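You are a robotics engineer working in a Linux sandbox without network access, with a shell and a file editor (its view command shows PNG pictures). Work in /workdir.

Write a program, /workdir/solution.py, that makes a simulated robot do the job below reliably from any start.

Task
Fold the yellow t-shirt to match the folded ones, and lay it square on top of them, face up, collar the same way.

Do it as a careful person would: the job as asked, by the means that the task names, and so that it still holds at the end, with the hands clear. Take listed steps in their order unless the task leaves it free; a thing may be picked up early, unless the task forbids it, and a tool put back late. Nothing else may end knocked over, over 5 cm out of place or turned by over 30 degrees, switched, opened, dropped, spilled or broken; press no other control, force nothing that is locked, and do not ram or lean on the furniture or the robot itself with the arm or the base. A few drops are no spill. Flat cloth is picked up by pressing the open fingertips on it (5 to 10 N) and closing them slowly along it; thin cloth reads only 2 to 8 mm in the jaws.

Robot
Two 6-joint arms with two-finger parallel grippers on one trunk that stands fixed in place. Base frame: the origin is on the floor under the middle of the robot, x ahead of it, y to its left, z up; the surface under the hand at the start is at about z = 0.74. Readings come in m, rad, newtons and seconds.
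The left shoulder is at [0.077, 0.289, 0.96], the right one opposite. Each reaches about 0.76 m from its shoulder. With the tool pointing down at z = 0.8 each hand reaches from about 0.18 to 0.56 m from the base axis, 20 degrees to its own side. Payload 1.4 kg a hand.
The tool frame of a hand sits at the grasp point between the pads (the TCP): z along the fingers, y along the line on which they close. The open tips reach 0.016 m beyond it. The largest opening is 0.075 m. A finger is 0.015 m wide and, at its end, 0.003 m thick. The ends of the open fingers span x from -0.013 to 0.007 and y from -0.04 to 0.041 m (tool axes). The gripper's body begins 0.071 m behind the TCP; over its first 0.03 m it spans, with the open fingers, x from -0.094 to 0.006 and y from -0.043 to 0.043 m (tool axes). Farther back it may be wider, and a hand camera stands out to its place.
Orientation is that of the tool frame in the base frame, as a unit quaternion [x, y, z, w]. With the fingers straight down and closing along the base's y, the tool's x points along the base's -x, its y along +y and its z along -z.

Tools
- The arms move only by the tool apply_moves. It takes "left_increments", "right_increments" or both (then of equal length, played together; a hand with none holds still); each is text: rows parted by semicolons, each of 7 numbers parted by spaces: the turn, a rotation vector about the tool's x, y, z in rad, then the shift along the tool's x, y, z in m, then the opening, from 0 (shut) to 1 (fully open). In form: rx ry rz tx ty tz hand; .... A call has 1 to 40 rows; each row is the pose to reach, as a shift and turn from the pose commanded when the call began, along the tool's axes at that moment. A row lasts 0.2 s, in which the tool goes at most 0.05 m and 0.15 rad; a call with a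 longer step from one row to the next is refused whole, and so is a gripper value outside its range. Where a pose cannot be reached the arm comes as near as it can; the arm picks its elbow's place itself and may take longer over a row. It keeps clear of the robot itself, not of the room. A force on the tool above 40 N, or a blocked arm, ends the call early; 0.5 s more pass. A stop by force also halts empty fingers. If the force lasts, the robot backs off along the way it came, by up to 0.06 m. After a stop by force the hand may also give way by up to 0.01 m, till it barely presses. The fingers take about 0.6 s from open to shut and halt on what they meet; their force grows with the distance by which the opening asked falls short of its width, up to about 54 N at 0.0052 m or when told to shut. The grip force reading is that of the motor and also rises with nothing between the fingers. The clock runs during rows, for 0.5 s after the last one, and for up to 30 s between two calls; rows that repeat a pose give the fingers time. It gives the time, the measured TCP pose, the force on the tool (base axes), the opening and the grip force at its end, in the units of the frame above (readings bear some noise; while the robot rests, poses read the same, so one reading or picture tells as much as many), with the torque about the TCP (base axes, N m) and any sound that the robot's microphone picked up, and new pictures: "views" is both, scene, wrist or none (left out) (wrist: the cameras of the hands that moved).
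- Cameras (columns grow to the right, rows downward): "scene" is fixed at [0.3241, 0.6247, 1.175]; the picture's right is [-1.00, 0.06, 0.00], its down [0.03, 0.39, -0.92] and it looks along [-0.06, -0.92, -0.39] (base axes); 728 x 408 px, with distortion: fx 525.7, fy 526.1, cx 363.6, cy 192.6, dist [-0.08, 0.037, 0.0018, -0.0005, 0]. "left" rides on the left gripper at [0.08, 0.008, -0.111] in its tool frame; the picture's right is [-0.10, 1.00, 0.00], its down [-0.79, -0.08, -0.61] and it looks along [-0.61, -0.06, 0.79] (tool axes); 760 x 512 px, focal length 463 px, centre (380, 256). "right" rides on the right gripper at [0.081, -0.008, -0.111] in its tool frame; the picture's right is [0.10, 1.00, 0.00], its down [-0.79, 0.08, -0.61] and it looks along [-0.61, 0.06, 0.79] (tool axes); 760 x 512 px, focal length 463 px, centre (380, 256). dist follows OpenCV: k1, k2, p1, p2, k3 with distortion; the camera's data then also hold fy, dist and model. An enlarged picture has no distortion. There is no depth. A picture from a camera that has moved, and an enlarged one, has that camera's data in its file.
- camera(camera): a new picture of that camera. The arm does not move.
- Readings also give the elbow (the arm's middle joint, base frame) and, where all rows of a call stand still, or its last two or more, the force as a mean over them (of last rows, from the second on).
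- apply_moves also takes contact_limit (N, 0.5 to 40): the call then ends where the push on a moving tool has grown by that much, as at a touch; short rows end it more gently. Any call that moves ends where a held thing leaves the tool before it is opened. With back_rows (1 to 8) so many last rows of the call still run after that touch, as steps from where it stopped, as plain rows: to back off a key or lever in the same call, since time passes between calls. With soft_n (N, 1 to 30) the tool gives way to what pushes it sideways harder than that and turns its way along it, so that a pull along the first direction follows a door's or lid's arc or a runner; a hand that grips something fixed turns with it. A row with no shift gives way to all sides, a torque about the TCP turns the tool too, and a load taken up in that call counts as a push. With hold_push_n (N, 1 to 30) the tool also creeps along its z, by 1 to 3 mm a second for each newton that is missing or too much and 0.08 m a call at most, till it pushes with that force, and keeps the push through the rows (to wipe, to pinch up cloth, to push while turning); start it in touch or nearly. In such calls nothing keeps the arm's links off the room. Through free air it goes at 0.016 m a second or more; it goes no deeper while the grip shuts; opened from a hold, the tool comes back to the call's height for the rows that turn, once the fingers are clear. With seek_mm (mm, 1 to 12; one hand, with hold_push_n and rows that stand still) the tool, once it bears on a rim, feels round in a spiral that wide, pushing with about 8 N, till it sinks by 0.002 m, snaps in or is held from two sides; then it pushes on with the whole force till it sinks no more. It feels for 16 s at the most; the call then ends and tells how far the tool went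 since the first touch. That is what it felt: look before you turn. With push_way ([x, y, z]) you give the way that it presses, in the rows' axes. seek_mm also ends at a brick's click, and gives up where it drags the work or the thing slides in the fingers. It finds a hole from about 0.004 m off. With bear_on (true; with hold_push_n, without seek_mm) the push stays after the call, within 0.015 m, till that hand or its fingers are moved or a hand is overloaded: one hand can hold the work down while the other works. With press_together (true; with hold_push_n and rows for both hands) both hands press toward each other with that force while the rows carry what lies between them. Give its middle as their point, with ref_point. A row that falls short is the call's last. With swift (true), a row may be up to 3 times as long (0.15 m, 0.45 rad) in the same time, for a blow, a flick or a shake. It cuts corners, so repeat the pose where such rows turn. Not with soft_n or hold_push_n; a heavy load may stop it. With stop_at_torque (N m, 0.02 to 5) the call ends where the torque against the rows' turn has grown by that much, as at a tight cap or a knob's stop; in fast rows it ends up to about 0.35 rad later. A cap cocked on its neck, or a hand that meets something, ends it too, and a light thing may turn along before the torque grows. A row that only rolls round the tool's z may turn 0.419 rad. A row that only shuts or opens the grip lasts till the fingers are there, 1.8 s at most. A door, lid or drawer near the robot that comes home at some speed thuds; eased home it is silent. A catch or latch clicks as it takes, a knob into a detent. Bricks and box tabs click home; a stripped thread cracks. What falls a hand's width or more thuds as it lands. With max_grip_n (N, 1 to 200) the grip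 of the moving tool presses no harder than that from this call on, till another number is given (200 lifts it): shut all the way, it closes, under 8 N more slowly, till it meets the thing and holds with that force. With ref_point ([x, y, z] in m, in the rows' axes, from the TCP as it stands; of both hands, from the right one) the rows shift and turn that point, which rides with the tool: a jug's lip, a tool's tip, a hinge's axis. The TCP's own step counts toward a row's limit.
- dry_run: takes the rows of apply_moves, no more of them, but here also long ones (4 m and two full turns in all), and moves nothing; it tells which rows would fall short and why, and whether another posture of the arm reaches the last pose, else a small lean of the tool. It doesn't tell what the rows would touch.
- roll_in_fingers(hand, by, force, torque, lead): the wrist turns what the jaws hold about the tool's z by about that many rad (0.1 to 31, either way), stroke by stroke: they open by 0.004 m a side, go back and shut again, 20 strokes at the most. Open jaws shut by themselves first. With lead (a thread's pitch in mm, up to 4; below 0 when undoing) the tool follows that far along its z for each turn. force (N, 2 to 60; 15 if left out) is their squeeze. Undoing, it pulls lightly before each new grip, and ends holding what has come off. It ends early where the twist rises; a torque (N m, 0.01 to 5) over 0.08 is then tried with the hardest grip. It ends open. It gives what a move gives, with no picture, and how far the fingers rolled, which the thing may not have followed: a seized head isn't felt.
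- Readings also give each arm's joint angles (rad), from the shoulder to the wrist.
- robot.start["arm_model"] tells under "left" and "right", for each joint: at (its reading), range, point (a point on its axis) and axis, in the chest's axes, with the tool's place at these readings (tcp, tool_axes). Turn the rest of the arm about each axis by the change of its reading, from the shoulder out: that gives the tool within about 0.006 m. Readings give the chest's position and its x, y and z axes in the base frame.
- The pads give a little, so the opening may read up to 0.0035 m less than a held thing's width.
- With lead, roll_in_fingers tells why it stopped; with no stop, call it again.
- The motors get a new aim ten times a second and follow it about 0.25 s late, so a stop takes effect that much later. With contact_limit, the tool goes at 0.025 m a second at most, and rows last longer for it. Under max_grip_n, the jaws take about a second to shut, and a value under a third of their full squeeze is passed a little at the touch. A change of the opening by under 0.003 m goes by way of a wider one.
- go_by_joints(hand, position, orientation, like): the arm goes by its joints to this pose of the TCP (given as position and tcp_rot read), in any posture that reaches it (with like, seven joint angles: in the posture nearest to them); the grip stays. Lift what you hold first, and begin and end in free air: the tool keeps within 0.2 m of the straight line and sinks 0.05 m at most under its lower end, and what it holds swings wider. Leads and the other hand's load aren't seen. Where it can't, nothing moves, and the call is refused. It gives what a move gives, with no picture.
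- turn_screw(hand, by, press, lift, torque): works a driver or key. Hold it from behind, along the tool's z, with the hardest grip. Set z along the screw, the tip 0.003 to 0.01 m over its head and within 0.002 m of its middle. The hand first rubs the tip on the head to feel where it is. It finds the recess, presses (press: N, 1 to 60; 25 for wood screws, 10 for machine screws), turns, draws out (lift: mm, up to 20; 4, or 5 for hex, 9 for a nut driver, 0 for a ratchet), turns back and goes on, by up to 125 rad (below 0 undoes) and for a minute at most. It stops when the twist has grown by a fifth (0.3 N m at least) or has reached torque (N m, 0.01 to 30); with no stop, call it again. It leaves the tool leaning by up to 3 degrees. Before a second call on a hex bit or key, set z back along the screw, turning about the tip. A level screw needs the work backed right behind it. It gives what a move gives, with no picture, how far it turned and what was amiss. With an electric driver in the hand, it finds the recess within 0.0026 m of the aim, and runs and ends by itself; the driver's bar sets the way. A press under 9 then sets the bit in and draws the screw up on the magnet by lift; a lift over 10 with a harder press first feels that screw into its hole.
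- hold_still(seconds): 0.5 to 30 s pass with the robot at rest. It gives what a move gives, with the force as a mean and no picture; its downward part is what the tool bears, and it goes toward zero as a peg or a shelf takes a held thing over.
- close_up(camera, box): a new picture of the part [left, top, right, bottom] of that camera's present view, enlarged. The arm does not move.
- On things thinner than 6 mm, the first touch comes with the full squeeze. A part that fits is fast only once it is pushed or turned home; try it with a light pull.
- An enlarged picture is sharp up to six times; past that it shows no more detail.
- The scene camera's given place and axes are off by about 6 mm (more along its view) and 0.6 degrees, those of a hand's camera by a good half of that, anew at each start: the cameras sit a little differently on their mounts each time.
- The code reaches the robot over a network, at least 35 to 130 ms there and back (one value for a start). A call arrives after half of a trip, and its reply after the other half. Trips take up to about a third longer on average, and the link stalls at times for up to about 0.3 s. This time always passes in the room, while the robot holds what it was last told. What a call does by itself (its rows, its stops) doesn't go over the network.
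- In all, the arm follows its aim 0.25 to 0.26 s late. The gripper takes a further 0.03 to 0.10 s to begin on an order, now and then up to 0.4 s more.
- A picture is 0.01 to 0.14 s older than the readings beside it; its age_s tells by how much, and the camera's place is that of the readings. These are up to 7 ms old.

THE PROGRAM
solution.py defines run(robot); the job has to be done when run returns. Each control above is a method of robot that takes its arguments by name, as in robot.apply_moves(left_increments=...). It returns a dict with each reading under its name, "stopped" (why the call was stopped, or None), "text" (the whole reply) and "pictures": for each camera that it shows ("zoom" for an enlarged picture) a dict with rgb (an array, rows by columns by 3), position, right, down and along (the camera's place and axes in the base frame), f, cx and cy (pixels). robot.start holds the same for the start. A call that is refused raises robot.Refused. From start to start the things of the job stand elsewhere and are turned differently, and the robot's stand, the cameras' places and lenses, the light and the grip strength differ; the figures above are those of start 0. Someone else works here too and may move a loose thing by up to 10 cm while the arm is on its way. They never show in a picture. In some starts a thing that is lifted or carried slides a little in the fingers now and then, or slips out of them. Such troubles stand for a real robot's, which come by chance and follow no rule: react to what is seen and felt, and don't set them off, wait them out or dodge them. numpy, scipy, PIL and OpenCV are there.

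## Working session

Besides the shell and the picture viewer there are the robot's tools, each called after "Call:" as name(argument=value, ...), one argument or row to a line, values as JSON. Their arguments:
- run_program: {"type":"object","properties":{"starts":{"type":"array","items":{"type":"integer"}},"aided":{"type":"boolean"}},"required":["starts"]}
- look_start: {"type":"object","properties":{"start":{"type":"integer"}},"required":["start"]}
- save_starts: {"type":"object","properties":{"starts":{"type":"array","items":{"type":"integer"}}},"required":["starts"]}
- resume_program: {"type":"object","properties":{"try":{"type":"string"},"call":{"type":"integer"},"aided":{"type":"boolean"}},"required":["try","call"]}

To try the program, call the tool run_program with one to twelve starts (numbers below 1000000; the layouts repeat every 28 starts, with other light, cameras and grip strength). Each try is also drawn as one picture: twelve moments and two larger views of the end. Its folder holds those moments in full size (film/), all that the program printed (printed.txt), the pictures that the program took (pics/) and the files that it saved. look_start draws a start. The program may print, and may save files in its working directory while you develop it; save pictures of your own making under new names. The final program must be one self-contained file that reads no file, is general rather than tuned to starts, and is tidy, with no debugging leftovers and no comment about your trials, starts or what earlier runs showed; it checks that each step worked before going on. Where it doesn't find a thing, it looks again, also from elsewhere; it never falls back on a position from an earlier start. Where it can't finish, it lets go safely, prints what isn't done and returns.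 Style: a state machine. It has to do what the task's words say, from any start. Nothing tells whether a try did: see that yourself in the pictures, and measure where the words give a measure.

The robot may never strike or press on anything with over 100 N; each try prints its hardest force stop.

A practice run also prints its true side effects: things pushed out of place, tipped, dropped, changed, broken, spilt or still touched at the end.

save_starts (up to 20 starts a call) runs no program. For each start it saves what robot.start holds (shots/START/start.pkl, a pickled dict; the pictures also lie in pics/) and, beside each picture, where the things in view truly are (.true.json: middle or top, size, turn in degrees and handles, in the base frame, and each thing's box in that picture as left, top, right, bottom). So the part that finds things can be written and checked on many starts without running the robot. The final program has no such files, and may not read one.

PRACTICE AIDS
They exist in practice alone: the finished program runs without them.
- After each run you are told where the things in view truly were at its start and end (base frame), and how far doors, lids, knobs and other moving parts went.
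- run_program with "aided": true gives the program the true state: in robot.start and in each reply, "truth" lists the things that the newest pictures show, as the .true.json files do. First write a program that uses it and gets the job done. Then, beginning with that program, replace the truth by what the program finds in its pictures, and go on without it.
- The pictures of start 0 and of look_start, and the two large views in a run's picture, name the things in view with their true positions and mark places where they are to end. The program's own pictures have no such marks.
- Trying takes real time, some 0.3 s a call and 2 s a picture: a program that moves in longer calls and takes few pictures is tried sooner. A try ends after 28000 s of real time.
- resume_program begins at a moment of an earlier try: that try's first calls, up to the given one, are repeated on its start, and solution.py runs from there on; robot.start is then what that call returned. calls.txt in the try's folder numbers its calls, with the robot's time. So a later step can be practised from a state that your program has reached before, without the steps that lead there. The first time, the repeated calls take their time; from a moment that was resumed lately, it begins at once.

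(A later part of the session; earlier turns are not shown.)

```bash
cd /workdir && wc -l src/*.py && cat src/e_job.py
```

```text
  107 src/a_geometry.py
  151 src/b_arms.py
  195 src/c_vision.py
  199 src/d_motion.py
  230 src/e_job.py
  882 total
# ---------------------------------------------------------------- the job

MOST_TRIES = 4
WORKPLACE = Patch(0.4, 0.0, 0.0)
PARKED = hand_at((0.33, -0.2), 0.94, 0.6)

# Where the left hand looks at a thing from: along and across it, height, yaw, tilt and slope.
# The right hand mirrors them.
SEARCH_POSES = ((-0.1, 0.36, 0.98, 0.2, 0, 0), (-0.1, 0.3, 0.98, -1.2, 0, 0),
                (-0.1, 0.13, 0.98, 0, 0, 0))
SHIRT_POSES = ((0.02, 0.12, 0.94, 0, 0, 0), (0.11, 0.25, 0.92, -1.2, 0, 0),
               (0.3, 0.2, 0.95, -1.3, 0, 0.2), (0.23, 0.15, 0.87, -0.35, 0.35, 0),
               (0.1, 0.15, 0.92, 0.45, 0, 0))
STRIP_POSES = ((0.1, 0.15, 0.95, -1.3, 0, 0), (-0.18, 0.15, 0.95, -1.4, 0, 0),
               (-0.14, 0, 0.95, 0, 0, 0), (0, 0, 0.95, 0, 0, 0))
PILE_POSES = ((-0.09, 0, 0.97, 0, 0, 0), (0.02, 0, 0.97, 0, 0, 0), (-0.03, 0.1, 0.97, -1.4, 0, 0))

# Folding the sides. Both hands pinch the left crease, this far from the shirt's middle.
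SIDE_CREASE = 0.071
SIDE_OPENING = 0.035
# For each hand: its distance from the hem, its tilt, and how far left it keeps on the way down.
SIDE_GRIPS = {"left": (0.38, 0.5, 0.011), "right": (0.025, -0.25, 0.056)}
# Nearer the robot than this a hand must tilt so far that it would catch one layer only.
NEAREST_PINCH = 0.225
# Laying on the stack: how far from its near end the cloth is pinched, how far from the stack's
# near edge it is let go, and how thick it is.
STRIP_GRIP = (0.208, 0.033, 0.015)
PACKET_GRIP = (0.03, 0.056, 0.035)
# Where the fold is pressed flat: along and across from the stack's middle.
PRESS_SPOTS = ((-0.066, 0.02), (-0.066, -0.02), (0.02, -0.015), (0.06, -0.015))


def is_long(cloth):
    return 0.37 < cloth.length < 0.47


def is_halved(cloth):
    return 0.16 < cloth.length < 0.26


def is_narrow(cloth):
    return 0.13 < cloth.width < 0.215


class Job:
    """The states; each one returns the next, and the last one None."""

    def __init__(self, robot):
        self.hands = Hands(robot)
        self.visits = Counter()
        self.resume = self.survey
        self.to_do = "the shirt is neither folded nor on the stack"
        self.cloth = self.stack = self.pattern = self.crease = self.expected = None
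        self.doubted = np.zeros(2)

    def survey(self):
        """Find the flat shirt, calibrate the arms on it, and find the stack."""
        hands = self.hands
        views = hands.views() or self.look(WORKPLACE, SEARCH_POSES, SIDES)
        rough = calibrate(hands.arms, views, Footprint(views, YELLOW, TABLE).as_shirt())
        views += self.look(rough, SHIRT_POSES, SIDES)
        shirt = calibrate(hands.arms, views, rough)
        hands.planner.wall = shirt.at(0.46)[0]
        self.cloth = Footprint(views, YELLOW, TABLE + 0.003)
        self.pattern, self.crease = chest_print(views, shirt), shirt.moved(0, SIDE_CREASE)
        self.stack = self.measure(TEAL, STACK_TOP - 0.008, self.spot(TEAL, views), PILE_POSES)
        hands.planner.stack = self.stack.patch
        return self.fold_sides

    def fold_sides(self):
        """Lift the shirt by its left crease and lay it down with both sides tucked under."""
        hands, crease, stack = self.hands, self.crease, self.stack.patch

        def line(across, height, skew=0):
            return {name: hand_at(crease.at(max(along, NEAREST_PINCH - crease.x),
                                            across + skew * lead),
                                  TABLE + height, crease.heading, tilt)
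                    for name, (along, tilt, lead) in SIDE_GRIPS.items()}

        # The strip is to end within the left hand's reach, yet clear of the stack.
        goal = min(0.12, stack.at(0, -stack.width / 2 - 0.04)[1])
        end = np.clip(goal - crease.at(0.22)[1], 0.007, 0.15)
        held = self.take(line(0, 0), SIDE_OPENING, 0.005)
        self.resume, self.expected = self.inspect, crease.moved(0.22, end - SIDE_CREASE)
        held = hands.carry(held, [line(0, 0.16), line(end, 0.35, 1), line(end - 0.04, 0.31, 1)])
        held = hands.carry(held, [line(end - 0.18, 0.17, 1), line(end - 0.08, 0.09),
                                  line(end - 0.02, 0.03), line(end, 0.012)], exact=True)
        hands.let_go(held, list(SIDES), SIDE_OPENING)
        return self.inspect

    def inspect(self):
        """Measure the cloth on the table and choose what it needs next."""
        self.hands.travel({"right": PARKED})
        self.cloth = self.measure(YELLOW, TABLE + 0.008, self.expected, STRIP_POSES)
        self.expected = cloth = self.cloth.patch
        if is_long(cloth) and cloth.width > 0.3:
            return self.survey
        tucked = is_narrow(cloth) and self.cloth.overhang() < 0.002
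        if is_long(cloth) and not tucked and self.visits[self.fold_sides] < MOST_TRIES - 1:
            self.crease = cloth.moved(-cloth.length / 2, cloth.width / 2 - 0.01)
            return self.fold_sides
        if not (is_narrow(cloth) and (is_long(cloth) or is_halved(cloth))):
            raise Mishap("the shirt lies crumpled")
        self.to_do = "the shirt is partly folded, but does not lie on the stack"
        self.follow_stack(self.look(self.stack.patch, PILE_POSES))
        return self.lay_on_stack

    def lay_on_stack(self):
        """Lift the cloth by its cross crease, so that it hangs halved; draw it onto the stack."""
        hands, cloth, stack = self.hands, self.cloth.patch, self.stack.patch
        crease, roll, thickness = STRIP_GRIP if is_long(cloth) else PACKET_GRIP
        crease -= cloth.length / 2
        grip = cloth.moved(crease, self.cloth.middle_at(crease) + 0.004)
        end = stack.moved(roll - stack.length / 2)
        floor = STACK_TOP if stack.covers(grip.at(0)) else TABLE

        def line(patch, along, height):
            return {"left": hand_at(patch.at(along), height, patch.heading - np.pi / 2)}

        held = self.take(line(grip, 0, floor), FULL_OPENING, thickness)
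        high = STACK_TOP + 0.24
        held = hands.carry(held, [line(grip, 0, floor + 0.12), line(grip, 0.03, high),
                                  line(end, 0.25, high), line(end, 0.035, STACK_TOP + 0.045),
                                  line(end, 0, STACK_TOP + 0.015)])
        hands.let_go(held, ["left"], 0.04)
        return self.flatten

    def flatten(self):
        """Press the new fold down with the open fingertips."""
        stack = self.stack.patch
        self.resume = self.check
        for spot in PRESS_SPOTS:
            goals = {"left": hand_at(stack.at(*spot), STACK_TOP + 0.015, stack.heading, -0.1)}
            self.hands.travel(raised(goals, 0.06))
            self.hands.press(goals, FULL_OPENING, 0.03, PRESS - 1)
            self.hands.travel(raised(goals, 0.06))
        return self.check

    def check(self):
        """See whether the shirt lies square on the stack with its print up and upright."""
        self.cloth = self.measure(YELLOW, STACK_TOP + 0.012, self.stack.patch, PILE_POSES)
        self.follow_stack(self.cloth.views)
        self.expected = cloth = self.cloth.patch
        stack = self.stack.patch
        if not (is_narrow(cloth) and is_halved(cloth) and stack.covers(cloth.at(0))):
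            self.to_do = "the shirt does not lie folded on the stack"
            return self.inspect
        if likeness(self.pattern, self.cloth.views, cloth, STACK_TOP + 0.028) < 0.3:
            self.to_do = "the shirt on the stack does not show its front smooth and upright"
            return self.give_up
        offset = np.linalg.norm(cloth.at(0) - stack.at(0))
        if offset > 0.03 or abs(cloth.heading - stack.heading) > np.radians(12):
            self.to_do = "the folded shirt does not lie square on the stack"
            return self.lay_on_stack
        print("Done: the shirt lies folded on the stack.")
        return None

    def recover(self):
        """Free the hands after a mishap and go back to looking."""
        self.hands.withdraw()
        return self.resume

    def give_up(self):
        """Let go and tell what is left to do."""
        with suppress(Mishap, self.hands.robot.Refused):
            self.hands.withdraw()
        print(f"Not done: {self.to_do}.")
        return None

    def look(self, patch, poses, names=("left",)):
        """The views of these hands from poses about the patch."""
        views = []
        for along, across, height, yaw, tilt, slope in poses:
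            goals = {name: hand_at(patch.at(along, side * across), height,
                                   patch.heading + side * yaw, tilt, side * slope)
                     for name, side in SIDES.items() if name in names}
            views += self.hands.travel(goals, look=True)
        return views

    def spot(self, colour, views):
        """Roughly where a thing is: by these views, else by a search of the table."""
        with suppress(Unseen):
            return Footprint(views, colour, TABLE + 0.02).patch
        return Footprint(self.look(WORKPLACE, SEARCH_POSES, SIDES), colour, TABLE + 0.02).patch

    def measure(self, colour, height, patch, poses):
        """Look at a thing, again from elsewhere if need be, until its whole edge is seen."""
        views = []
        for _ in range(3):
            views += self.look(patch, poses)
            with suppress(Unseen):
                footprint = Footprint(views, colour, height, patch.heading)
                if footprint.whole:
                    return footprint
            views += self.look(WORKPLACE, SEARCH_POSES, SIDES)
            patch = Footprint(views, colour, height, patch.heading).patch
            self.hands.travel({"right": PARKED})
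        raise Unseen(f"the {NAMES[colour]} is not in full view")

    def follow_stack(self, views):
        """If the stack has been moved, find it anew by the part of its edge that shows."""
        known = self.stack.patch
        if self.stack.has_moved(views):
            seen = Footprint(views, TEAL, self.stack.height, known.heading)
            views = self.look(seen.fit(known, known.outline())[0], PILE_POSES)
            self.stack = Footprint(views, TEAL, self.stack.height, known.heading)
            self.stack.patch = self.hands.planner.stack = self.stack.fit(known, known.outline())[0]

    def take(self, goals, opening, thickness):
        """Hover over the cloth and pinch it; if it seems moved, it is measured anew first."""
        views = self.hands.travel(raised(goals, 0.1), opening, look=True)
        place = self.cloth.patch.at(0)
        if self.cloth.has_moved(views) and np.linalg.norm(place - self.doubted) > 0.01:
            self.doubted = place
            raise Mishap("the shirt seems to have been moved")
        return self.hands.pinch(goals, opening, thickness)


def run(robot):
    job = Job(robot)
    state = job.survey
    while state:
        job.visits[state] += 1
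        if job.visits[state] > MOST_TRIES:
            state = job.give_up
        try:
            state = state()
        except (Mishap, robot.Refused) as mishap:
            print(f"{state.__name__}: {mishap}")
            state = job.recover
```

```bash
cd /workdir && grep -v '^   ' runs/025_start2417/out.txt | cut -c1-200 | tail -n +38 | head -90; cat runs/025_start2417/printed.txt | head
```

```text
[31 lay_on_stack/let_go] t=102.7 real=51 
[32 flatten/travel] t=106.8 real=5 
[33 flatten/press] t=107.6 real=1 
[34 flatten/press] t=109.5 real=36 
[35 flatten/press] t=110.3 real=27 
[36 flatten/travel] t=112.1 real=33 
[37 flatten/travel] t=113.5 real=2 
[38 flatten/press] t=114.4 real=1 
[39 flatten/press] t=116.3 real=45 
[40 flatten/press] t=117.2 real=25 
[41 flatten/press] t=118.1 real=19 
[42 flatten/travel] t=119.8 real=32 
[43 flatten/travel] t=121.5 real=2 
[44 flatten/press] t=122.3 real=1 
[45 flatten/press] t=124.3 real=26 
[46 flatten/press] t=125.1 real=20 
[47 flatten/press] t=126.0 real=28 
[48 flatten/travel] t=127.9 real=37 
[49 flatten/travel] t=129.4 real=1 
[50 flatten/press] t=130.2 real=1 
[51 flatten/press] t=132.2 real=22 
[52 flatten/press] t=133.0 real=23 
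[53 flatten/press] t=133.8 real=22 
[54 flatten/travel] t=135.4 real=31 
[55 look/travel] t=137.6 real=5 
[56 look/travel] t=139.3 real=4 
[57 look/travel] t=143.3 real=7 
## final Patch(0.016 0.001 15.0deg L0.212 W0.202) over 0.0 calls [55, 56, 57]
## moved? stack False 0.2 0.0
## likeness 0.4219
[58 lay_on_stack/travel] t=146.0 real=4 
## moved? shirt False 0.0 0.0
[59 lay_on_stack/press] t=147.4 real=1 
[60 lay_on_stack/press] t=149.6 real=52 
[61 lay_on_stack/close] t=152.2 real=99 
[62 lay_on_stack/close] t=153.4 real=41 
[63 lay_on_stack/carry] t=161.2 real=101 
[64 lay_on_stack/let_go] t=163.5 real=30 
[65 flatten/travel] t=167.7 real=3 
[66 flatten/press] t=168.5 real=1 
[67 flatten/press] t=170.4 real=13 
[68 flatten/press] t=171.2 real=10 
[69 flatten/press] t=172.0 real=10 
[70 flatten/travel] t=173.7 real=13 
[71 flatten/travel] t=175.2 real=1 
[72 flatten/press] t=176.0 real=1 
[73 flatten/press] t=177.9 real=13 
[74 flatten/press] t=178.7 real=10 
[75 flatten/press] t=179.5 real=12 
[76 flatten/travel] t=181.2 real=18 
[77 flatten/travel] t=182.9 real=1 
[78 flatten/press] t=183.8 real=1 
[79 flatten/press] t=185.7 real=11 
[80 flatten/press] t=186.7 real=15 
[81 flatten/press] t=187.5 real=12 
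[82 flatten/travel] t=189.1 real=18 
[83 flatten/travel] t=190.6 real=1 
[84 flatten/press] t=191.4 real=1 
[85 flatten/press] t=193.3 real=10 
[86 flatten/press] t=194.2 real=11 
[87 flatten/press] t=194.9 real=12 
[88 flatten/travel] t=196.6 real=19 
[89 look/travel] t=198.8 real=4 
[90 look/travel] t=200.6 real=3 
[91 look/travel] t=204.6 real=4 
## final Patch(0.010 -0.001 2.7deg L0.209 W0.189) over 0.0 calls [89, 90, 91]
## moved? stack False 0.2 0.0
## likeness 0.3304
## PRINT Done: the shirt lies folded on the stack.
Done: the shirt lies folded on the stack.
```

View /workdir/dev/m.png

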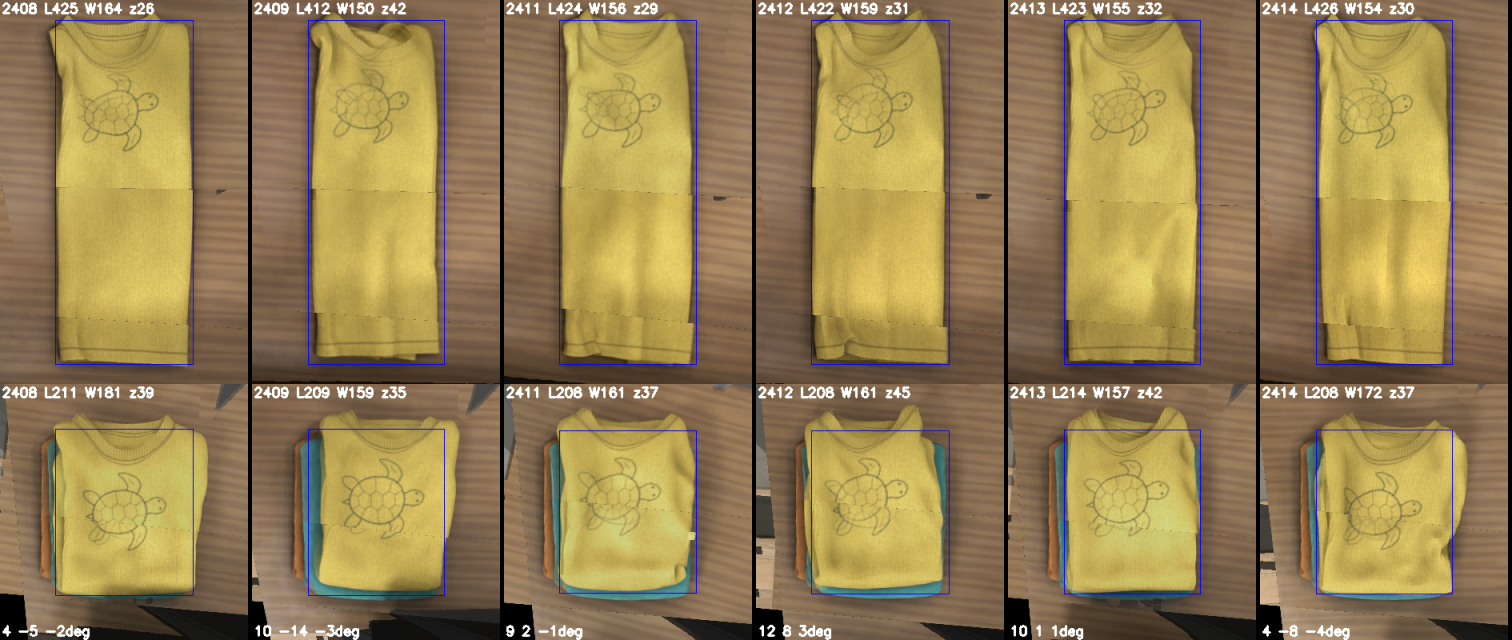

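View /workdir/dev/m2.png

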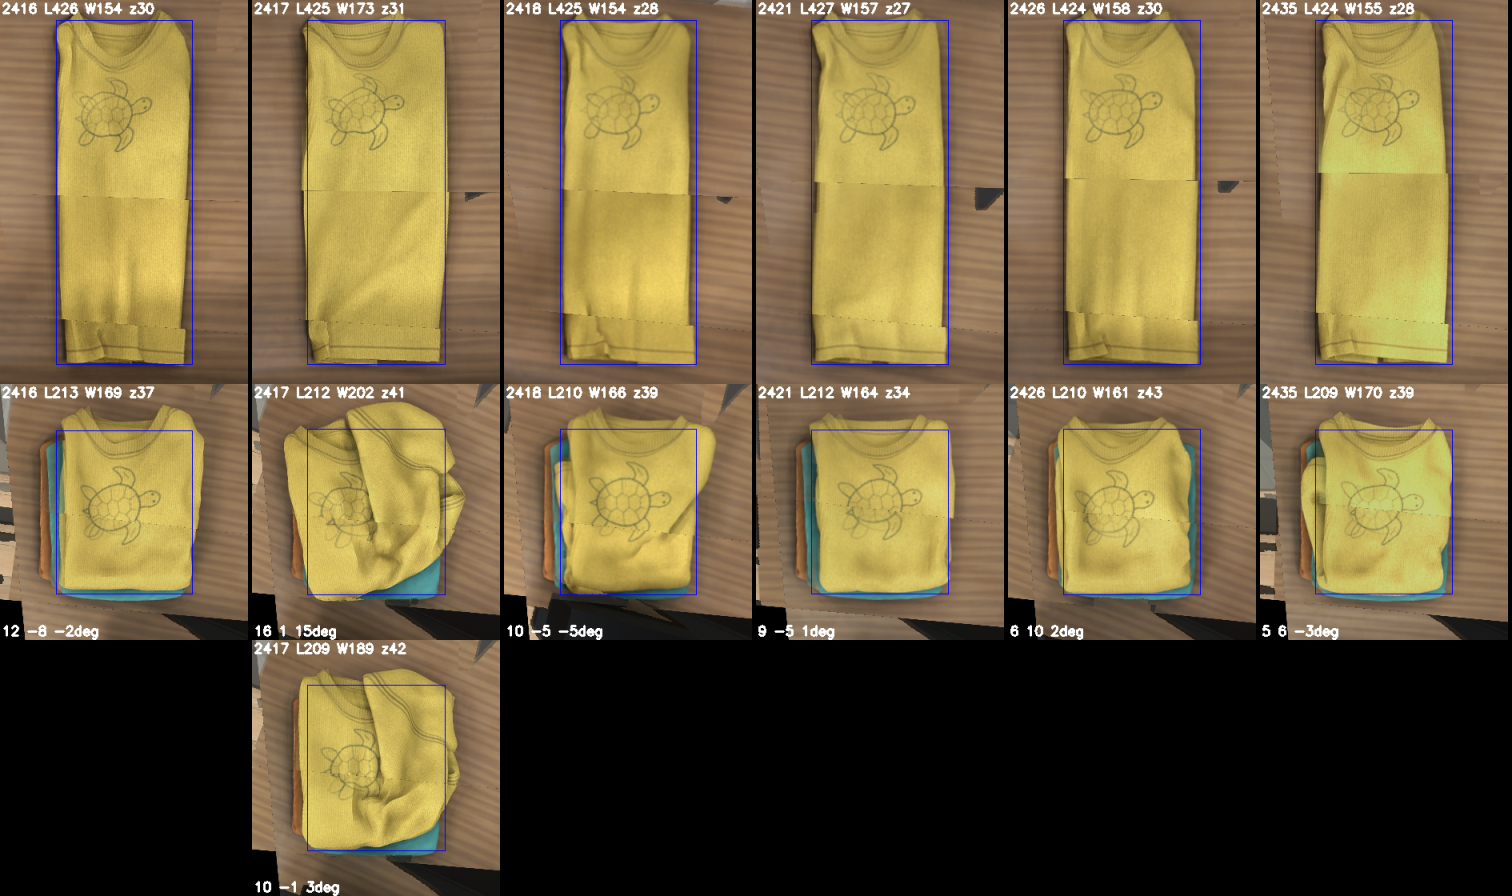

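```bash
cd /workdir && cat dev/q15.py; for r in 020 021 022 023 024; do echo == $r; python dev/q15.py $r | sort -k3,3 | cut -c1-160; done
```

```text
import glob,re,numpy as np,pickle,sys
exec(open('/workdir/src/a_geometry.py').read())
BAD={1009,1015,1018,1022,1023,501,430,449,455,458,462,2031,2054,2059,2087,2154}
import os
if os.path.exists('/workdir/dev/bad.txt'): BAD|=set(map(int,open('/workdir/dev/bad.txt').read().split()))
R=[]
for d in sorted(sum((glob.glob('/workdir/runs/%s_*'%r) for r in sys.argv[1:]),[])):
    t=open(d+'/out.txt').read(); s=int(d.split('start')[1])
    f=re.search(r'## final Patch\((\S+) (\S+) (\S+)deg L(\S+) W(\S+)\) (.*)',t)
    if not f or "'double': True" in t: continue
    lk=re.search(r'likeness (\S+)',t)
    t=t[:f.start()]; m=list(re.finditer(r'## measure Patch\((\S+) (\S+) (\S+)deg L(\S+) W(\S+)\) (.*)',t))[-1]; st=Patch(float(m[1]),float(m[2]),np.radians(float(m[3])),float(m[4]),float(m[5]))
    S=re.findall(r'## stack Patch\((\S+) (\S+) (\S+)deg',t)[-1]
    t=t[m.end():]; D={}
    for k,body in re.findall(r'\[\d+ \w+/(\w+)\][^\n]*\n((?:   [^\n]*\n)*)',t):
        for h,p,a,F,w,g in re.findall(r'   (\w) tip \[([^\]]*)\] ang \[([^\]]*)\] F \[([^\]]*)\] w (\S+) gf (\S+)',body):
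            D[{'press':'x','close':'p'}.get(k,k[0]),h]=(st.local(np.array(p.split(),float)[:2])*1000,np.array(a.split(),float),float(F.split()[2]),float(w)*1000,float(g))
    if ('p','r') in D or ('p','l') not in D: continue
    p,c=D['p','l'],D['c','l']
    R.append((c[3]-20/c[4],'%s %-9s lay%2d W%s | u%3.0f v%3.0f from right %3.0f F%4.1f w %.1f/%2.0f > %.1f/%2.0f | stack %s %s %5s | final %s %s %4s L%s W%s %s %s'%('BAD' if s in BAD else '   ',d[14:].replace('start',''),s%28,m[5],*p[0],p[0][1]+st.width*500,p[2],p[3],p[4],c[3],c[4],*S,*f.groups()[:5],f[6][:8],lk[1][:4] if lk else '')))
print('\n'.join(r[1] for r in sorted(R)))
== 020
    020_2210  lay26 W0.146 | u -6 v  6 from right  79 F 9.9 w 6.9/49 > 6.8/49 | stack 0.317 0.420  -4.5 | final 0.009 -0.013 -2.0 L0.197 W0.156 over 0.0 0.50
    020_2199  lay15 W0.150 | u -6 v  2 from right  77 F12.1 w 6.7/43 > 6.2/53 | stack 0.324 0.391  23.2 | final 0.012 -0.001 -0.5 L0.202 W0.154 over 0.0 0.74
    020_2196  lay12 W0.154 | u -4 v  0 from right  77 F10.4 w 7.3/44 > 7.2/42 | stack 0.394 0.336  13.4 | final 0.006 -0.001  0.4 L0.206 W0.158 over 0.0 0.80
    020_2195  lay11 W0.155 | u -5 v  0 from right  78 F 8.4 w 5.7/52 > 5.8/52 | stack 0.370 0.303  -9.0 | final 0.004 -0.008 -0.7 L0.217 W0.169 over 1.2 0.44
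    020_2227  lay15 W0.156 | u -7 v  4 from right  82 F12.2 w 6.8/47 > 6.0/46 | stack 0.323 0.390  23.7 | final 0.006 0.002  0.7 L0.208 W0.166 over 0.0 0.69
    020_2222  lay10 W0.157 | u -3 v -1 from right  78 F 9.5 w 5.8/50 > 5.5/48 | stack 0.285 0.371  15.1 | final 0.009 0.002 -1.0 L0.206 W0.167 over 0.0 0.73
    020_2194  lay10 W0.160 | u -3 v -2 from right  78 F 9.7 w 6.1/41 > 5.6/40 | stack 0.283 0.371  15.0 | final 0.010 0.001  1.9 L0.211 W0.174 over 0.1 0.77
    020_2211  lay27 W0.160 | u  2 v -1 from right  79 F 9.5 w 5.7/51 > 5.3/50 | stack 0.459 0.327   2.0 | final 0.004 0.007  2.7 L0.199 W0.165 over 0.0 0.73
    020_2208  lay24 W0.161 | u -3 v  1 from right  82 F10.6 w 6.1/37 > 5.7/36 | stack 0.459 0.348   2.0 | final -0.001 -0.007  1.0 L0.198 W0.167 over 0.0 0.68
    020_2197  lay13 W0.164 | u -3 v -1 from right  81 F 8.5 w 6.1/44 > 5.9/41 | stack 0.436 0.347  -3.1 | final 0.013 -0.002 -1.6 L0.205 W0.169 over 0.0 0.69
    020_2198  lay14 W0.168 | u -0 v -3 from right  81 F10.1 w 4.8/41 > 4.7/41 | stack 0.345 0.240   5.7 | final 0.002 0.010  4.7 L0.209 W0.173 over 0.2 0.69
    020_2204  lay20 W0.170 | u-10 v  4 from right  89 F12.2 w 4.8/34 > 4.6/34 | stack 0.433 0.382  19.3 | final 0.015 0.007  7.3 L0.203 W0.173 over 2.4 0.66
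== 021
    021_2240  lay 0 W0.155 | u -3 v  1 from right  79 F11.5 w 6.3/42 > 5.8/52 | stack 0.316 0.390   5.6 | final 0.007 -0.008 -0.5 L0.207 W0.162 over 0.0 0.71
    021_2241  lay 1 W0.158 | u -3 v  4 from right  83 F 8.5 w 6.0/46 > 5.9/47 | stack 0.287 0.433  -0.0 | final 0.011 -0.010  0.1 L0.202 W0.162 over 0.7 0.75
    021_2242  lay 2 W0.160 | u -2 v  1 from right  81 F10.6 w 5.9/39 > 5.6/38 | stack 0.366 0.401  15.9 | final 0.001 0.005  0.5 L0.211 W0.168 over 0.0 0.75
    021_2243  lay 3 W0.159 | u -7 v  4 from right  83 F11.0 w 6.2/45 > 5.9/43 | stack 0.443 0.389  12.6 | final 0.006 0.003 -2.9 L0.203 W0.166 over 0.0 0.72
    021_2244  lay 4 W0.160 | u -3 v  0 from right  80 F 8.8 w 5.3/51 > 5.4/51 | stack 0.442 0.330   3.3 | final 0.009 0.004  0.4 L0.204 W0.166 over 1.0 0.74
    021_2273  lay 5 W0.166 | u -8 v -5 from right  78 F 8.8 w 8.7/ 7 > 6.1/46 | stack 0.310 0.349   5.1 | final 0.012 0.002 -0.2 L0.209 W0.174 over 4.2 0.64
    021_2274  lay 6 W0.166 | u -6 v -9 from right  74 F 8.7 w 7.8/10 > 7.4/ 8 | stack 0.397 0.425  -3.7 | final 0.010 -0.002 -1.5 L0.204 W0.167 over 0.0 0.70
    021_2275  lay 7 W0.168 | u -6 v-13 from right  71 F11.5 w 5.8/41 > 5.7/40 | stack 0.332 0.410 -16.1 | final 0.025 0.002 -16.0 L0.201 W0.203 over 5.0 0.23
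    021_2276  lay 8 W0.164 | u -6 v -7 from right  75 F 7.3 w 6.1/48 > 5.6/48 | stack 0.372 0.437   8.8 | final 0.013 -0.003 -3.9 L0.207 W0.167 over 0.0 0.54
    021_2277  lay 9 W0.181 | u -6 v-15 from right  76 F10.9 w 4.5/59 > 4.4/59 | stack 0.353 0.391  18.3 | final 0.018 0.010  3.7 L0.203 W0.179 over 0.0 0.55
    021_2284  lay16 W0.148 | u -2 v  0 from right  74 F10.1 w 6.7/48 > 6.3/47 | stack 0.287 0.432   2.3 | final 0.009 -0.015 -6.0 L0.218 W0.158 over 2.2 0.70
    021_2288  lay20 W0.173 | u -7 v-10 from right  77 F 8.5 w 5.4/32 > 4.3/50 | stack 0.431 0.385  20.4 | final 0.017 0.016 -12.6 L0.205 W0.203 over 0.9 0.21
== 022
    022_2331  lay 7 W0.165 | u -5 v -0 from right  82 F 8.9 w 5.2/52 > 5.1/52 | stack 0.330 0.411 -15.7 | final 0.008 -0.006 -2.0 L0.211 W0.173 over 0.7 0.70
    022_2333  lay 9 W0.180 | u -0 v  2 from right  92 F 9.4 w 5.3/49 > 5.2/47 | stack 0.350 0.395  18.3 | final -0.006 -0.001 -1.5 L0.217 W0.180 over 2.7 0.40
    022_2318  lay22 W0.143 | u -4 v  1 from right  72 F 9.3 w 7.2/46 > 7.1/45 | stack 0.326 0.403  16.8 | final 0.002 -0.001 -1.5 L0.210 W0.152 over 0.0 0.64
    022_2315  lay19 W0.155 | u  1 v -0 from right  77 F 7.7 w 6.5/49 > 6.3/48 | stack 0.409 0.350   9.6 | final 0.003 0.001 -0.8 L0.204 W0.164 over 0.0 0.60
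    022_2313  lay17 W0.156 | u -8 v  6 from right  84 F 9.3 w 7.0/26 > 6.7/25 | stack 0.443 0.424  -7.0 | final 0.005 -0.010  1.5 L0.210 W0.166 over 0.0 0.66
    022_2319  lay23 W0.157 | u -2 v  1 from right  80 F 9.0 w 6.5/42 > 6.5/42 | stack 0.299 0.372   2.0 | final 0.006 -0.004  2.1 L0.212 W0.170 over 0.0 0.74
    022_2314  lay18 W0.159 | u  4 v -3 from right  77 F10.1 w 5.9/53 > 5.8/52 | stack 0.375 0.338  16.8 | final 0.007 0.005  1.0 L0.210 W0.162 over 0.4 0.49
    022_2317  lay21 W0.160 | u -8 v  2 from right  82 F11.1 w 7.4/37 > 6.9/35 | stack 0.351 0.385  13.1 | final -0.000 -0.006 -5.8 L0.216 W0.168 over 0.6 0.60
    022_2349  lay25 W0.164 | u  1 v -0 from right  82 F 9.4 w 6.0/41 > 5.8/40 | stack 0.377 0.339  -0.4 | final 0.007 -0.000  0.5 L0.209 W0.160 over 0.0 0.40
    022_2339  lay15 W0.168 | u  2 v  5 from right  89 F11.2 w 5.6/50 > 5.5/49 | stack 0.324 0.390  23.4 | final 0.001 -0.000  0.3 L0.208 W0.178 over 0.0 0.71
    022_2338  lay14 W0.173 | u  1 v -0 from right  86 F 8.1 w 4.4/51 > 4.3/51 | stack 0.349 0.241   6.0 | final 0.012 0.009 10.2 L0.218 W0.188 over 0.8 0.63
    022_2344  lay20 W0.177 | u -6 v  5 from right  93 F11.2 w 5.9/39 > 5.8/38 | stack 0.432 0.383  19.4 | final 0.007 0.005  8.1 L0.217 W0.187 over 1.8 0.27
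== 023

== 024
    024_2387  lay 7 W0.159 | u -2 v -1 from right  79 F 9.2 w 5.8/52 > 5.7/51 | stack 0.330 0.410 -15.8 | final 0.007 -0.013 -4.0 L0.206 W0.166 over 0.2 0.75
    024_2389  lay 9 W0.170 | u -4 v -1 from right  84 F 9.1 w 5.2/58 > 4.7/57 | stack 0.350 0.391  18.2 | final 0.003 0.001  1.7 L0.213 W0.186 over 1.1 0.49
    024_2402  lay22 W0.151 | u -1 v -4 from right  71 F 9.6 w 7.8/52 > 7.5/52 | stack 0.324 0.402  16.6 | final -0.000 0.002 -2.9 L0.219 W0.156 over 0.0 0.64
    024_2406  lay26 W0.152 | u -9 v  3 from right  79 F 8.6 w 6.7/47 > 6.6/46 | stack 0.315 0.420  -4.5 | final 0.010 -0.007 -0.8 L0.213 W0.160 over 0.0 0.75
    024_2390  lay10 W0.153 | u -3 v -1 from right  76 F 8.8 w 6.4/44 > 6.3/44 | stack 0.285 0.371  14.6 | final 0.005 0.001 -2.5 L0.214 W0.166 over 0.8 0.63
    024_2395  lay15 W0.155 | u -3 v  0 from right  78 F 9.8 w 6.3/48 > 5.8/46 | stack 0.320 0.390  23.7 | final 0.001 0.001  4.0 L0.217 W0.167 over 0.0 0.69
    024_2396  lay16 W0.156 | u -3 v  1 from right  79 F 9.3 w 6.0/50 > 5.8/50 | stack 0.287 0.433   2.1 | final 0.003 -0.007  1.0 L0.217 W0.163 over 0.0 0.70
    024_2394  lay14 W0.158 | u -6 v  2 from right  81 F 9.1 w 6.0/46 > 5.8/47 | stack 0.348 0.237   5.0 | final 0.002 0.007  0.9 L0.216 W0.168 over 0.1 0.73
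    024_2405  lay25 W0.158 | u  0 v  0 from right  79 F 7.3 w 6.6/43 > 6.6/42 | stack 0.374 0.340  -1.7 | final 0.002 -0.008 -5.1 L0.205 W0.163 over 0.0 0.70
    024_2400  lay20 W0.163 | u -6 v  2 from right  84 F10.9 w 7.0/35 > 6.3/32 | stack 0.434 0.386  20.1 | final -0.003 0.008  0.6 L0.208 W0.163 over 0.2 0.71
    024_2392  lay12 W0.165 | u -1 v -2 from right  81 F 8.4 w 5.8/47 > 5.7/47 | stack 0.391 0.337  13.9 | final 0.007 0.005  2.4 L0.209 W0.169 over 0.0 0.66
    024_2401  lay21 W0.165 | u-10 v  4 from right  87 F11.0 w 7.2/36 > 6.4/33 | stack 0.352 0.383  13.0 | final 0.000 -0.003  1.3 L0.216 W0.178 over 0.0 0.68
```

```bash
cd /workdir && cat src/a_geometry.py src/b_arms.py src/d_motion.py
```

```text
"""Fold the yellow t-shirt and lay it on the stack of folded ones.

The hand cameras find the shirt and calibrate both arms on its outline. Both
hands lift it and lay it down with its sides folded under, as a strip. The left
hand lifts the strip by its middle, which halves it, and lays it on the stack.
The cloth is measured after every step, and what is seen decides the next state.
"""
from collections import Counter, namedtuple
from contextlib import suppress

import cv2
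import numpy as np
from scipy.optimize import least_squares
from scipy.spatial.transform import Rotation

TABLE = 0.74
STACK_TOP = TABLE + 0.042
SIDES = {"left": 1, "right": -1}

# The flat shirt's outline: metres from the middle of its hem, along and across it.
HALF_SHIRT = np.array([(0, 0.1665), (0.263, 0.1665), (0.2485, 0.2042), (0.341, 0.2626),
                       (0.395, 0.168), (0.436, 0.066), (0.445, 0.052), (0.4325, 0.024)])
SHIRT = np.vstack([HALF_SHIRT, HALF_SHIRT[::-1] * (1, -1)])


class Mishap(Exception):
    """A step did not go as it should."""


class Unseen(Mishap):
    """A thing is not in the pictures."""


class Blocked(Mishap):
    """The robot would not follow a planned move."""


# ---------------------------------------------------------------- geometry

class Patch(namedtuple("Patch", "x y heading length width", defaults=(0.0, 0.0))):
    """A place on the table; its heading (rad) points the way the collar does."""

    @property
    def axes(self):
        c, s = np.cos(self.heading), np.sin(self.heading)
        return np.array([[c, s], [-s, c]])

    def at(self, along, across=0.0):
        return np.array([self.x, self.y]) + np.array([along, across]) @ self.axes

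    def moved(self, along, across=0.0):
        return Patch(*self.at(along, across), *self[2:])

    def local(self, points):
        return (np.asarray(points) - (self.x, self.y)) @ self.axes.T

    def beyond(self, points):
        """How far the points lie outside the patch, along and across it."""
        return np.abs(self.local(points)) - (self.length / 2, self.width / 2)

    def covers(self, point):
        return self.beyond(point).max() < 0

    def outline(self):
        return np.array([(-1, 1), (1, 1), (1, -1), (-1, -1)]) * (self.length / 2, self.width / 2)

    def grid(self, step):
        ticks = [np.arange(-span / 2, span / 2, step) for span in (self.length, self.width)]
        return np.stack(np.meshgrid(*ticks, indexing="ij"), -1) @ self.axes + self.at(0)


def outline_distance(points, polygon):
    """Signed distance from each point to the polygon's edge."""
    edges = np.roll(polygon, -1, axis=0) - polygon
    offsets = points[..., None, :] - polygon
    share = np.clip((offsets * edges).sum(-1) / (edges ** 2).sum(-1), 0, 1)
    gaps = np.linalg.norm(offsets - share[..., None] * edges, axis=-1)
    signs = np.sign(offsets[..., 1] * edges[:, 0] - offsets[..., 0] * edges[:, 1])
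    return np.take_along_axis(gaps * signs, gaps.argmin(-1)[..., None], -1)[..., 0]


def wrap(angle):
    return (angle + np.pi) % (2 * np.pi) - np.pi


def turn(axis, angle):
    """Rotation matrices about the x (0), y (1) or z (2) axis."""
    i, j = (axis + 1) % 3, (axis + 2) % 3
    matrix = np.zeros(np.shape(angle) + (3, 3))
    matrix[..., axis, axis] = 1
    matrix[..., i, i] = matrix[..., j, j] = np.cos(angle)
    matrix[..., j, i] = np.sin(angle)
    matrix[..., i, j] = -np.sin(angle)
    return matrix


def minimise(residuals, guess, **options):
    """Least squares for a function that takes many trial vectors at once."""
    nudges = 1e-5 * np.eye(len(guess))

    def jacobian(x):
        values = residuals(np.vstack([x, x + nudges]))
        return (values[1:] - values[0]).T / 1e-5

    return least_squares(lambda x: residuals(x[None])[0], guess, jacobian, **options)


# ---------------------------------------------------------------- arm model

JOINT_LOW = np.array([-2.45, -1.42, 0.60, -1.42, 0.35, -1.95])
JOINT_HIGH = np.array([2.45, 1.95, 2.90, 1.42, 2.80, 1.95])
STIFFNESS = np.array([80.0, 80.0, 80.0, 10.0, 10.0, 10.0])
FINGERTIPS = np.array([-0.003, 0, 0.016])
FULL_OPENING = 0.075

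# Balls that cover an arm: frame of the chain, place in that frame, radius. The fingers are last.
BALLS = np.array([
    (1, 0, 0, 0.066, 0.035), (1, 0, 0, 0.132, 0.035), (1, 0, 0, 0.198, 0.035), (2, 0, 0, 0, 0.06),
    (2, 0.04, 0, 0.047, 0.035), (2, 0.09, 0, 0.05, 0.035), (2, 0.14, 0, 0.054, 0.035),
    (2, 0.19, 0, 0.057, 0.035), (3, 0, 0, 0, 0.04), (3, 0, 0, -0.074, 0.04),
    (3, 0.045, 0, -0.074, 0.04), (6, -0.044, 0, -0.125, 0.04), (6, -0.044, 0, -0.08, 0.035),
    (6, 0.04, 0, -0.115, 0.01), (6, 0.081, 0, -0.126, 0.023),
    (6, -0.087, 0.047, -0.06, 0.019), (6, -0.087, -0.047, -0.06, 0.019),
    (6, 0, 0.054, -0.058, 0.014), (6, 0, -0.054, -0.058, 0.014),
    (6, 0, 0.044, -0.031, 0.014), (6, 0, -0.044, -0.031, 0.014),
    (6, 0, 0.037, 0.008, 0.01), (6, 0, -0.037, 0.008, 0.01)])
# The robot's platform and arm mounts, each with its lowest and highest point. The platform
# counts as higher than it is, since a pressing hand is aimed below where it stands.
BODY = ((Patch(0.035, 0.0, 0.0, 0.25, 0.87), 0.80, 0.885),
        (Patch(0.06, 0.3, 0.0, 0.124, 0.11), 0.85, 1.0),
        (Patch(0.06, -0.3, 0.0, 0.124, 0.11), 0.85, 1.0))

# A hand's pose is its fingertips' x, y, z, its yaw (0: the jaws close along y), its tilt
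# about the closing line, and that line's slope. These say how much each may give.
TRAVEL = np.array([0.006, 0.006, 0.004, 0.15, 0.25, 0.25])
CARRY = np.array([0.001, 0.001, 0.001, 0.15, 0.25, 0.25])
PINCH = np.array([0.001, 0.001, 0.001, 0.15, 0.25, 0.01])


def chain(side, joints):
    """Origins and axes of the six joints' frames and, last, of the tool."""
    links = (((0.06, 0.3 * side, 0.96), 2, -side, 0), ((0.02, 0, 0), 1, 1, 0),
             ((0, 0, 0.264), 1, 1, np.pi / 2), ((0.245, 0, 0.06), 1, 1, np.pi / 2),
             ((0, 0, -0.074), 0, side, np.pi / 2), ((0, 0, 0), 2, side, 0))
    origin = np.zeros(joints.shape[:-1] + (3,))
    axes, origins, frames = np.eye(3), [], []
    for index, (shift, axis, sign, zero) in enumerate(links):
        origin = origin + axes @ shift
        axes = axes @ turn(axis, sign * (joints[..., index] - zero))
        origins.append(origin)
        frames.append(axes)
    frames.append(axes * (-1, 1, -1))
    origins.append(origin + frames[-1] @ (0.044, 0, 0.1663))
    return np.stack(origins, -2), np.stack(frames, -3)


def tool(side, joints):
    origins, frames = chain(side, joints)
    return origins[..., -1, :], frames[..., -1, :, :]


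def balls(side, joints):
    origins, frames = chain(side, joints)
    link = BALLS[:, 0].astype(int)
    return origins[..., link, :] + (frames[..., link, :, :] * BALLS[:, None, 1:4]).sum(-1)


class Arm:
    """One arm: where it was told to be, and how its readings differ from the truth."""

    def __init__(self, name, readings):
        self.name, self.side = name, SIDES[name]
        self.errors = np.zeros(12)
        self.aim = self.joints(readings)

    def joints(self, readings):
        return np.array(readings[self.name + "_joint angles"])[[0, 1, 3, 4, 5, 6]]

    def pose(self, joints):
        point, axes = tool(self.side, joints + self.errors[:6])
        angles = (np.arctan2(-axes[..., 0, 1], axes[..., 1, 1]),
                  np.arctan2(-axes[..., 2, 0], -axes[..., 2, 2]), np.arcsin(axes[..., 2, 1]))
        return np.concatenate([point + axes @ FINGERTIPS, np.stack(angles, -1)], -1)

    def lean(self, joints, force):
        """The change of aim that makes the soft joints press down with this force."""
        heights = self.pose(np.vstack([joints, joints + 1e-5 * np.eye(6)]))[:, 2]
        return -force * (heights[1:] - heights[0]) / 1e-5 / STIFFNESS


def box_distance(points, patch, low, high):
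    """Distance from points to an upright box that stands on the patch."""
    flat = patch.beyond(points[..., :2])
    rise = np.maximum(points[..., 2:] - high, low - points[..., 2:])
    return np.linalg.norm(np.maximum(np.concatenate([flat, rise], -1), 0), axis=-1)


def hand_at(point, height, yaw, tilt=0.0, slope=0.0):
    return np.array([point[0], point[1], height, yaw, tilt, slope])


class Planner:
    """Finds postures that bring the fingertips where they are wanted with the arms clear."""

    def __init__(self, arms):
        self.arms = arms
        self.stack, self.wall, self.spare = None, np.inf, 0.0

    def crowding(self, joints):
        """By how much the arms come too near each other, the robot or the room (m)."""
        radius = BALLS[:, 4]
        left, right = (balls(side, joints[name]) for name, side in SIDES.items())
        apart = np.linalg.norm(left[..., None, :] - right[..., None, :, :], axis=-1)
        lacks = [0.05 + self.spare + radius - (apart - radius).min(-1)]
        for arm, read in zip(self.arms.values(), (left, right)):
            true = balls(arm.side, joints[arm.name] + arm.errors[:6])
            room = np.min([box_distance(read, *part) for part in BODY], axis=0)
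            lacks.append((0.01 + self.spare + radius - room)[..., 8:])
            lacks.append((true[..., 0] + radius - self.wall)[..., 8:])
            lacks.append((TABLE + 0.015 + radius - true[..., 2])[..., :-4])
            if self.stack:
                room = box_distance(true, self.stack, TABLE, STACK_TOP)
                lacks.append((0.015 + radius - room)[..., :-4])
        return np.maximum(np.concatenate(lacks, -1), 0)

    def posture(self, before, goals, give):
        """Joint angles, near those before, for the hands' goal poses."""
        names = list(goals)

        def residuals(trials):
            joints = {name: np.tile(angles, (len(trials), 1)) for name, angles in before.items()}
            joints.update(zip(names, np.split(trials, len(names), axis=1)))
            terms = [self.crowding(joints) / 0.002]
            for name in names:
                error = self.arms[name].pose(joints[name]) - goals[name]
                error[:, 3] = wrap(error[:, 3])
                terms += [error / give, (joints[name] - before[name]) / 0.6]
            return np.concatenate(terms, axis=1)

        low, high = np.tile(JOINT_LOW, len(names)), np.tile(JOINT_HIGH, len(names))
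        guess = np.clip(np.concatenate([before[name] for name in names]), low + 1e-4, high - 1e-4)
        best = minimise(residuals, guess, bounds=(low, high), ftol=1e-3, max_nfev=30).x
        return {**before, **dict(zip(names, np.split(best, len(names))))}

    def path(self, start, waypoints, give, stride):
        """Postures along straight lines through the waypoints, each {hand: pose}."""
        postures = [start]
        last = {name: self.arms[name].pose(start[name]) for name in waypoints[0]}
        limit = np.array([stride] * 3 + [0.12] * 3)
        for goals in waypoints:
            span = max(np.linalg.norm((goals[name] - last[name]) / limit) for name in goals)
            for share in np.linspace(0, 1, int(span) + 2)[1:]:
                between = {name: last[name] + share * (goals[name] - last[name]) for name in goals}
                postures.append(self.posture(postures[-1], between, give))
            last = goals
        return postures[1:]


# ---------------------------------------------------------------- motion

PRESS = 7.0
FRICTION = 2.5
SQUEEZE = 45
# Openings of the shut jaws: on any cloth, on the shirt's front and back together, at the most.
LEAST_HOLD, FULL_HOLD, MOST_HOLD = 0.001, 0.0021, 0.02
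MOST_ROWS = 40


def raised(goals, height):
    return {name: pose + (0, 0, height, 0, 0, 0) for name, pose in goals.items()}


def replanned(move):
    """Plan a move anew, with more room to spare, as long as the robot finds it blocked."""
    def attempt(hands, *args, **options):
        for hands.planner.spare in (0.0, 0.008, 0.016, 0.03):
            try:
                return move(hands, *args, **options)
            except Blocked:
                continue
        raise Mishap("there is no clear way for the arms")
    return attempt


class Hands:
    """Moves both arms, and keeps track of what they were told."""

    def __init__(self, robot):
        self.robot, self.readings = robot, robot.start
        self.arms = {name: Arm(name, robot.start) for name in SIDES}
        self.planner = Planner(self.arms)

    def aims(self):
        return {name: arm.aim for name, arm in self.arms.items()}

    def pose(self, name):
        arm = self.arms[name]
        return arm.pose(arm.joints(self.readings))

    def lags(self):
        """How far friction holds each joint short of its aim."""
        return {name: arm.aim - arm.joints(self.readings) for name, arm in self.arms.items()}

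    def views(self):
        pictures = self.readings.get("pictures") or {}
        return [View(arm, self.readings, pictures[name])
                for name, arm in self.arms.items() if name in pictures]

    def play(self, names, steps, **options):
        """Run steps of (posture, opening), cut into rows and calls of an allowed size."""
        rows, before = [], self.aims()
        for posture, opening in steps:
            count = 1 + int(max(self.row_size(name, before, posture) for name in names))
            for share in np.linspace(0, 1, count + 1)[1:]:
                rows.append(({name: before[name] + share * (posture[name] - before[name])
                              for name in names}, opening))
            before = posture
        samples = rows[::-(1 + len(rows) // MOST_ROWS)][::-1]
        if "fall short" in self.robot.dry_run(**self.increments(names, samples))["text"]:
            raise Blocked()
        while rows:
            batch, rows = rows[:MOST_ROWS], rows[MOST_ROWS:]
            self.call(names, batch, **({} if rows else options))

    def row_size(self, name, before, after):
        (p0, axes0), (p1, axes1) = (tool(SIDES[name], posture[name]) for posture in (before, after))
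        return max(np.linalg.norm(p1 - p0) / 0.047,
                   Rotation.from_matrix(axes0.T @ axes1).magnitude() / 0.14)

    def increments(self, names, rows):
        """The rows as the robot takes them: from the present aim, in the tool's axes."""
        texts = {}
        for name in names:
            origin, axes = tool(SIDES[name], self.arms[name].aim)
            points, frames = tool(SIDES[name], np.array([posture[name] for posture, _ in rows]))
            table = np.column_stack([Rotation.from_matrix(axes.T @ frames).as_rotvec(),
                                     (points - origin) @ axes,
                                     [opening / FULL_OPENING for _, opening in rows]])
            texts[name + "_increments"] = "; ".join(" ".join(f"{value:.5f}" for value in row)
                                                    for row in table)
        return texts

    def call(self, names, rows, views="none", **options):
        self.readings = self.robot.apply_moves(**self.increments(names, rows), views=views,
                                               **options)
        trouble = self.readings["stopped"]
        if not trouble and "out of reach" in self.readings["text"]:
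            trouble = "a pose was out of reach"
        for name in names:
            arm = self.arms[name]
            arm.aim = arm.joints(self.readings) if trouble else rows[-1][0][name]
        if trouble:
            raise Mishap(trouble)

    @replanned
    def travel(self, goals, opening=FULL_OPENING, look=False):
        """Move the empty hands through free air; with look, return their views."""
        path = self.planner.path(self.aims(), [goals], TRAVEL, 0.04)
        steps = [(posture, opening) for posture in path + path[-1:] * 2]
        self.play(list(goals), steps, views="wrist" if look else "none")
        return self.views() if look else []

    def holds(self, name, least=LEAST_HOLD):
        return least < self.readings[name + "_gripper_width"] < MOST_HOLD

    def pinch(self, goals, opening, thickness):
        """Pinch up the cloth at the goals; a hand that misses a layer tries again, harder."""
        held, missed = self.aims(), goals
        for force in (PRESS, PRESS + 1.5, PRESS + 3):
            held.update(self.press(missed, opening, thickness, force))
            self.close(list(missed), opening)
            missed = {name: goals[name] for name in goals if not self.holds(name, FULL_HOLD)}
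            if not missed:
                break
        if not all(self.holds(name) for name in goals):
            raise Mishap("the fingers do not catch the cloth")
        return held

    @replanned
    def press(self, goals, opening, thickness, force):
        """Press the open fingertips on the cloth; gives the postures in which they stand on it."""
        names = list(goals)
        down = self.planner.path(self.aims(), [raised(goals, thickness + 0.015)], PINCH, 0.025)
        self.play(names, [(posture, opening) for posture in down])
        down = self.planner.path(self.aims(), [goals], PINCH, 0.012)
        for name in names:
            if np.linalg.norm((self.arms[name].pose(down[-1][name]) - goals[name])[:3]) > 0.02:
                raise Mishap(f"the {name} hand does not reach the cloth")
        lags, pushes = self.lags(), dict.fromkeys(names, force)

        def pressing(posture, share):
            return {name: posture[name] + lags[name]
                    + self.arms[name].lean(posture[name], share * pushes[name]) for name in names}

        steps = [(pressing(posture, 0), opening) for posture in down]
        self.play(names, steps + [(pressing(down[-1], share), opening) for share in (0.5, 1)])
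        for _ in range(2):
            lacks = {name: force + FRICTION - self.readings[name + "_force"][2] for name in names}
            if max(lacks.values()) > 2:
                pushes = {name: pushes[name] + np.clip(lacks[name], 0, 6) for name in names}
                self.play(names, [(pressing(down[-1], 1), opening)])
        return {name: down[-1][name] for name in names}

    def close(self, names, opening):
        """Shut the pressing fingers slowly along the cloth, kneading it a little, then squeeze."""
        here = self.aims()
        harder = {name: here[name] + self.arms[name].lean(here[name], 0.35) for name in names}
        self.play(names, [(harder if row % 2 else here, max(0, opening - 0.01 * row))
                          for row in range(1, int(opening / 0.01) + 4)], max_grip_n=200)
        self.call(names, [(self.aims(), 0)], max_grip_n=SQUEEZE)

    def made_up(self, posture, names):
        """The aims that bring these arms to the posture if they lag as they do now."""
        lags = self.lags()
        return {name: posture[name] + lags[name] for name in names}

    @replanned
    def carry(self, start, waypoints, exact=False):
        """Move the pinched cloth through the waypoints; gives the last posture."""
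        names = list(waypoints[0])
        path = [start] + self.planner.path(start, waypoints, CARRY, 0.03)
        self.play(names, [(self.made_up(posture, names) if exact else posture, 0)
                          for posture in path])
        if not all(self.holds(name) for name in names):
            raise Mishap("the cloth slipped out of the fingers")
        return path[-1]

    @replanned
    def let_go(self, there, names, opening):
        """Go exactly to the posture, open the fingers and rise."""
        exact = self.made_up(there, names)
        goals = raised({name: self.arms[name].pose(there[name]) for name in names}, 0.09)
        steps = [(exact, 0), (exact, 0), (exact, opening)]
        steps += [(posture, opening) for posture in self.planner.path(there, [goals], CARRY, 0.03)]
        self.play(names, steps)

    def withdraw(self):
        """Put down what is held, let go and rise; then set the aims anew, as a stop shifts them."""
        def at_height(name, low, high):
            pose = self.pose(name)
            pose[2] = np.clip(pose[2], low, high)
            return pose

        held = {name: at_height(name, TABLE + 0.02, STACK_TOP + 0.03)
                for name in SIDES if self.holds(name)}
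        if held:
            with suppress(Mishap):
                self.carry(self.aims(), [held])
        self.call(list(SIDES), [(self.aims(), FULL_OPENING)])
        self.travel({name: at_height(name, 0.92, 1.0) for name in SIDES})
        for name, arm in self.arms.items():
            point, axes = tool(arm.side, arm.aim)
            self.readings = self.robot.go_by_joints(
                hand=name, position=point.tolist(), like=np.insert(arm.aim, 2, 0).tolist(),
                orientation=Rotation.from_matrix(axes).as_quat().tolist())
```

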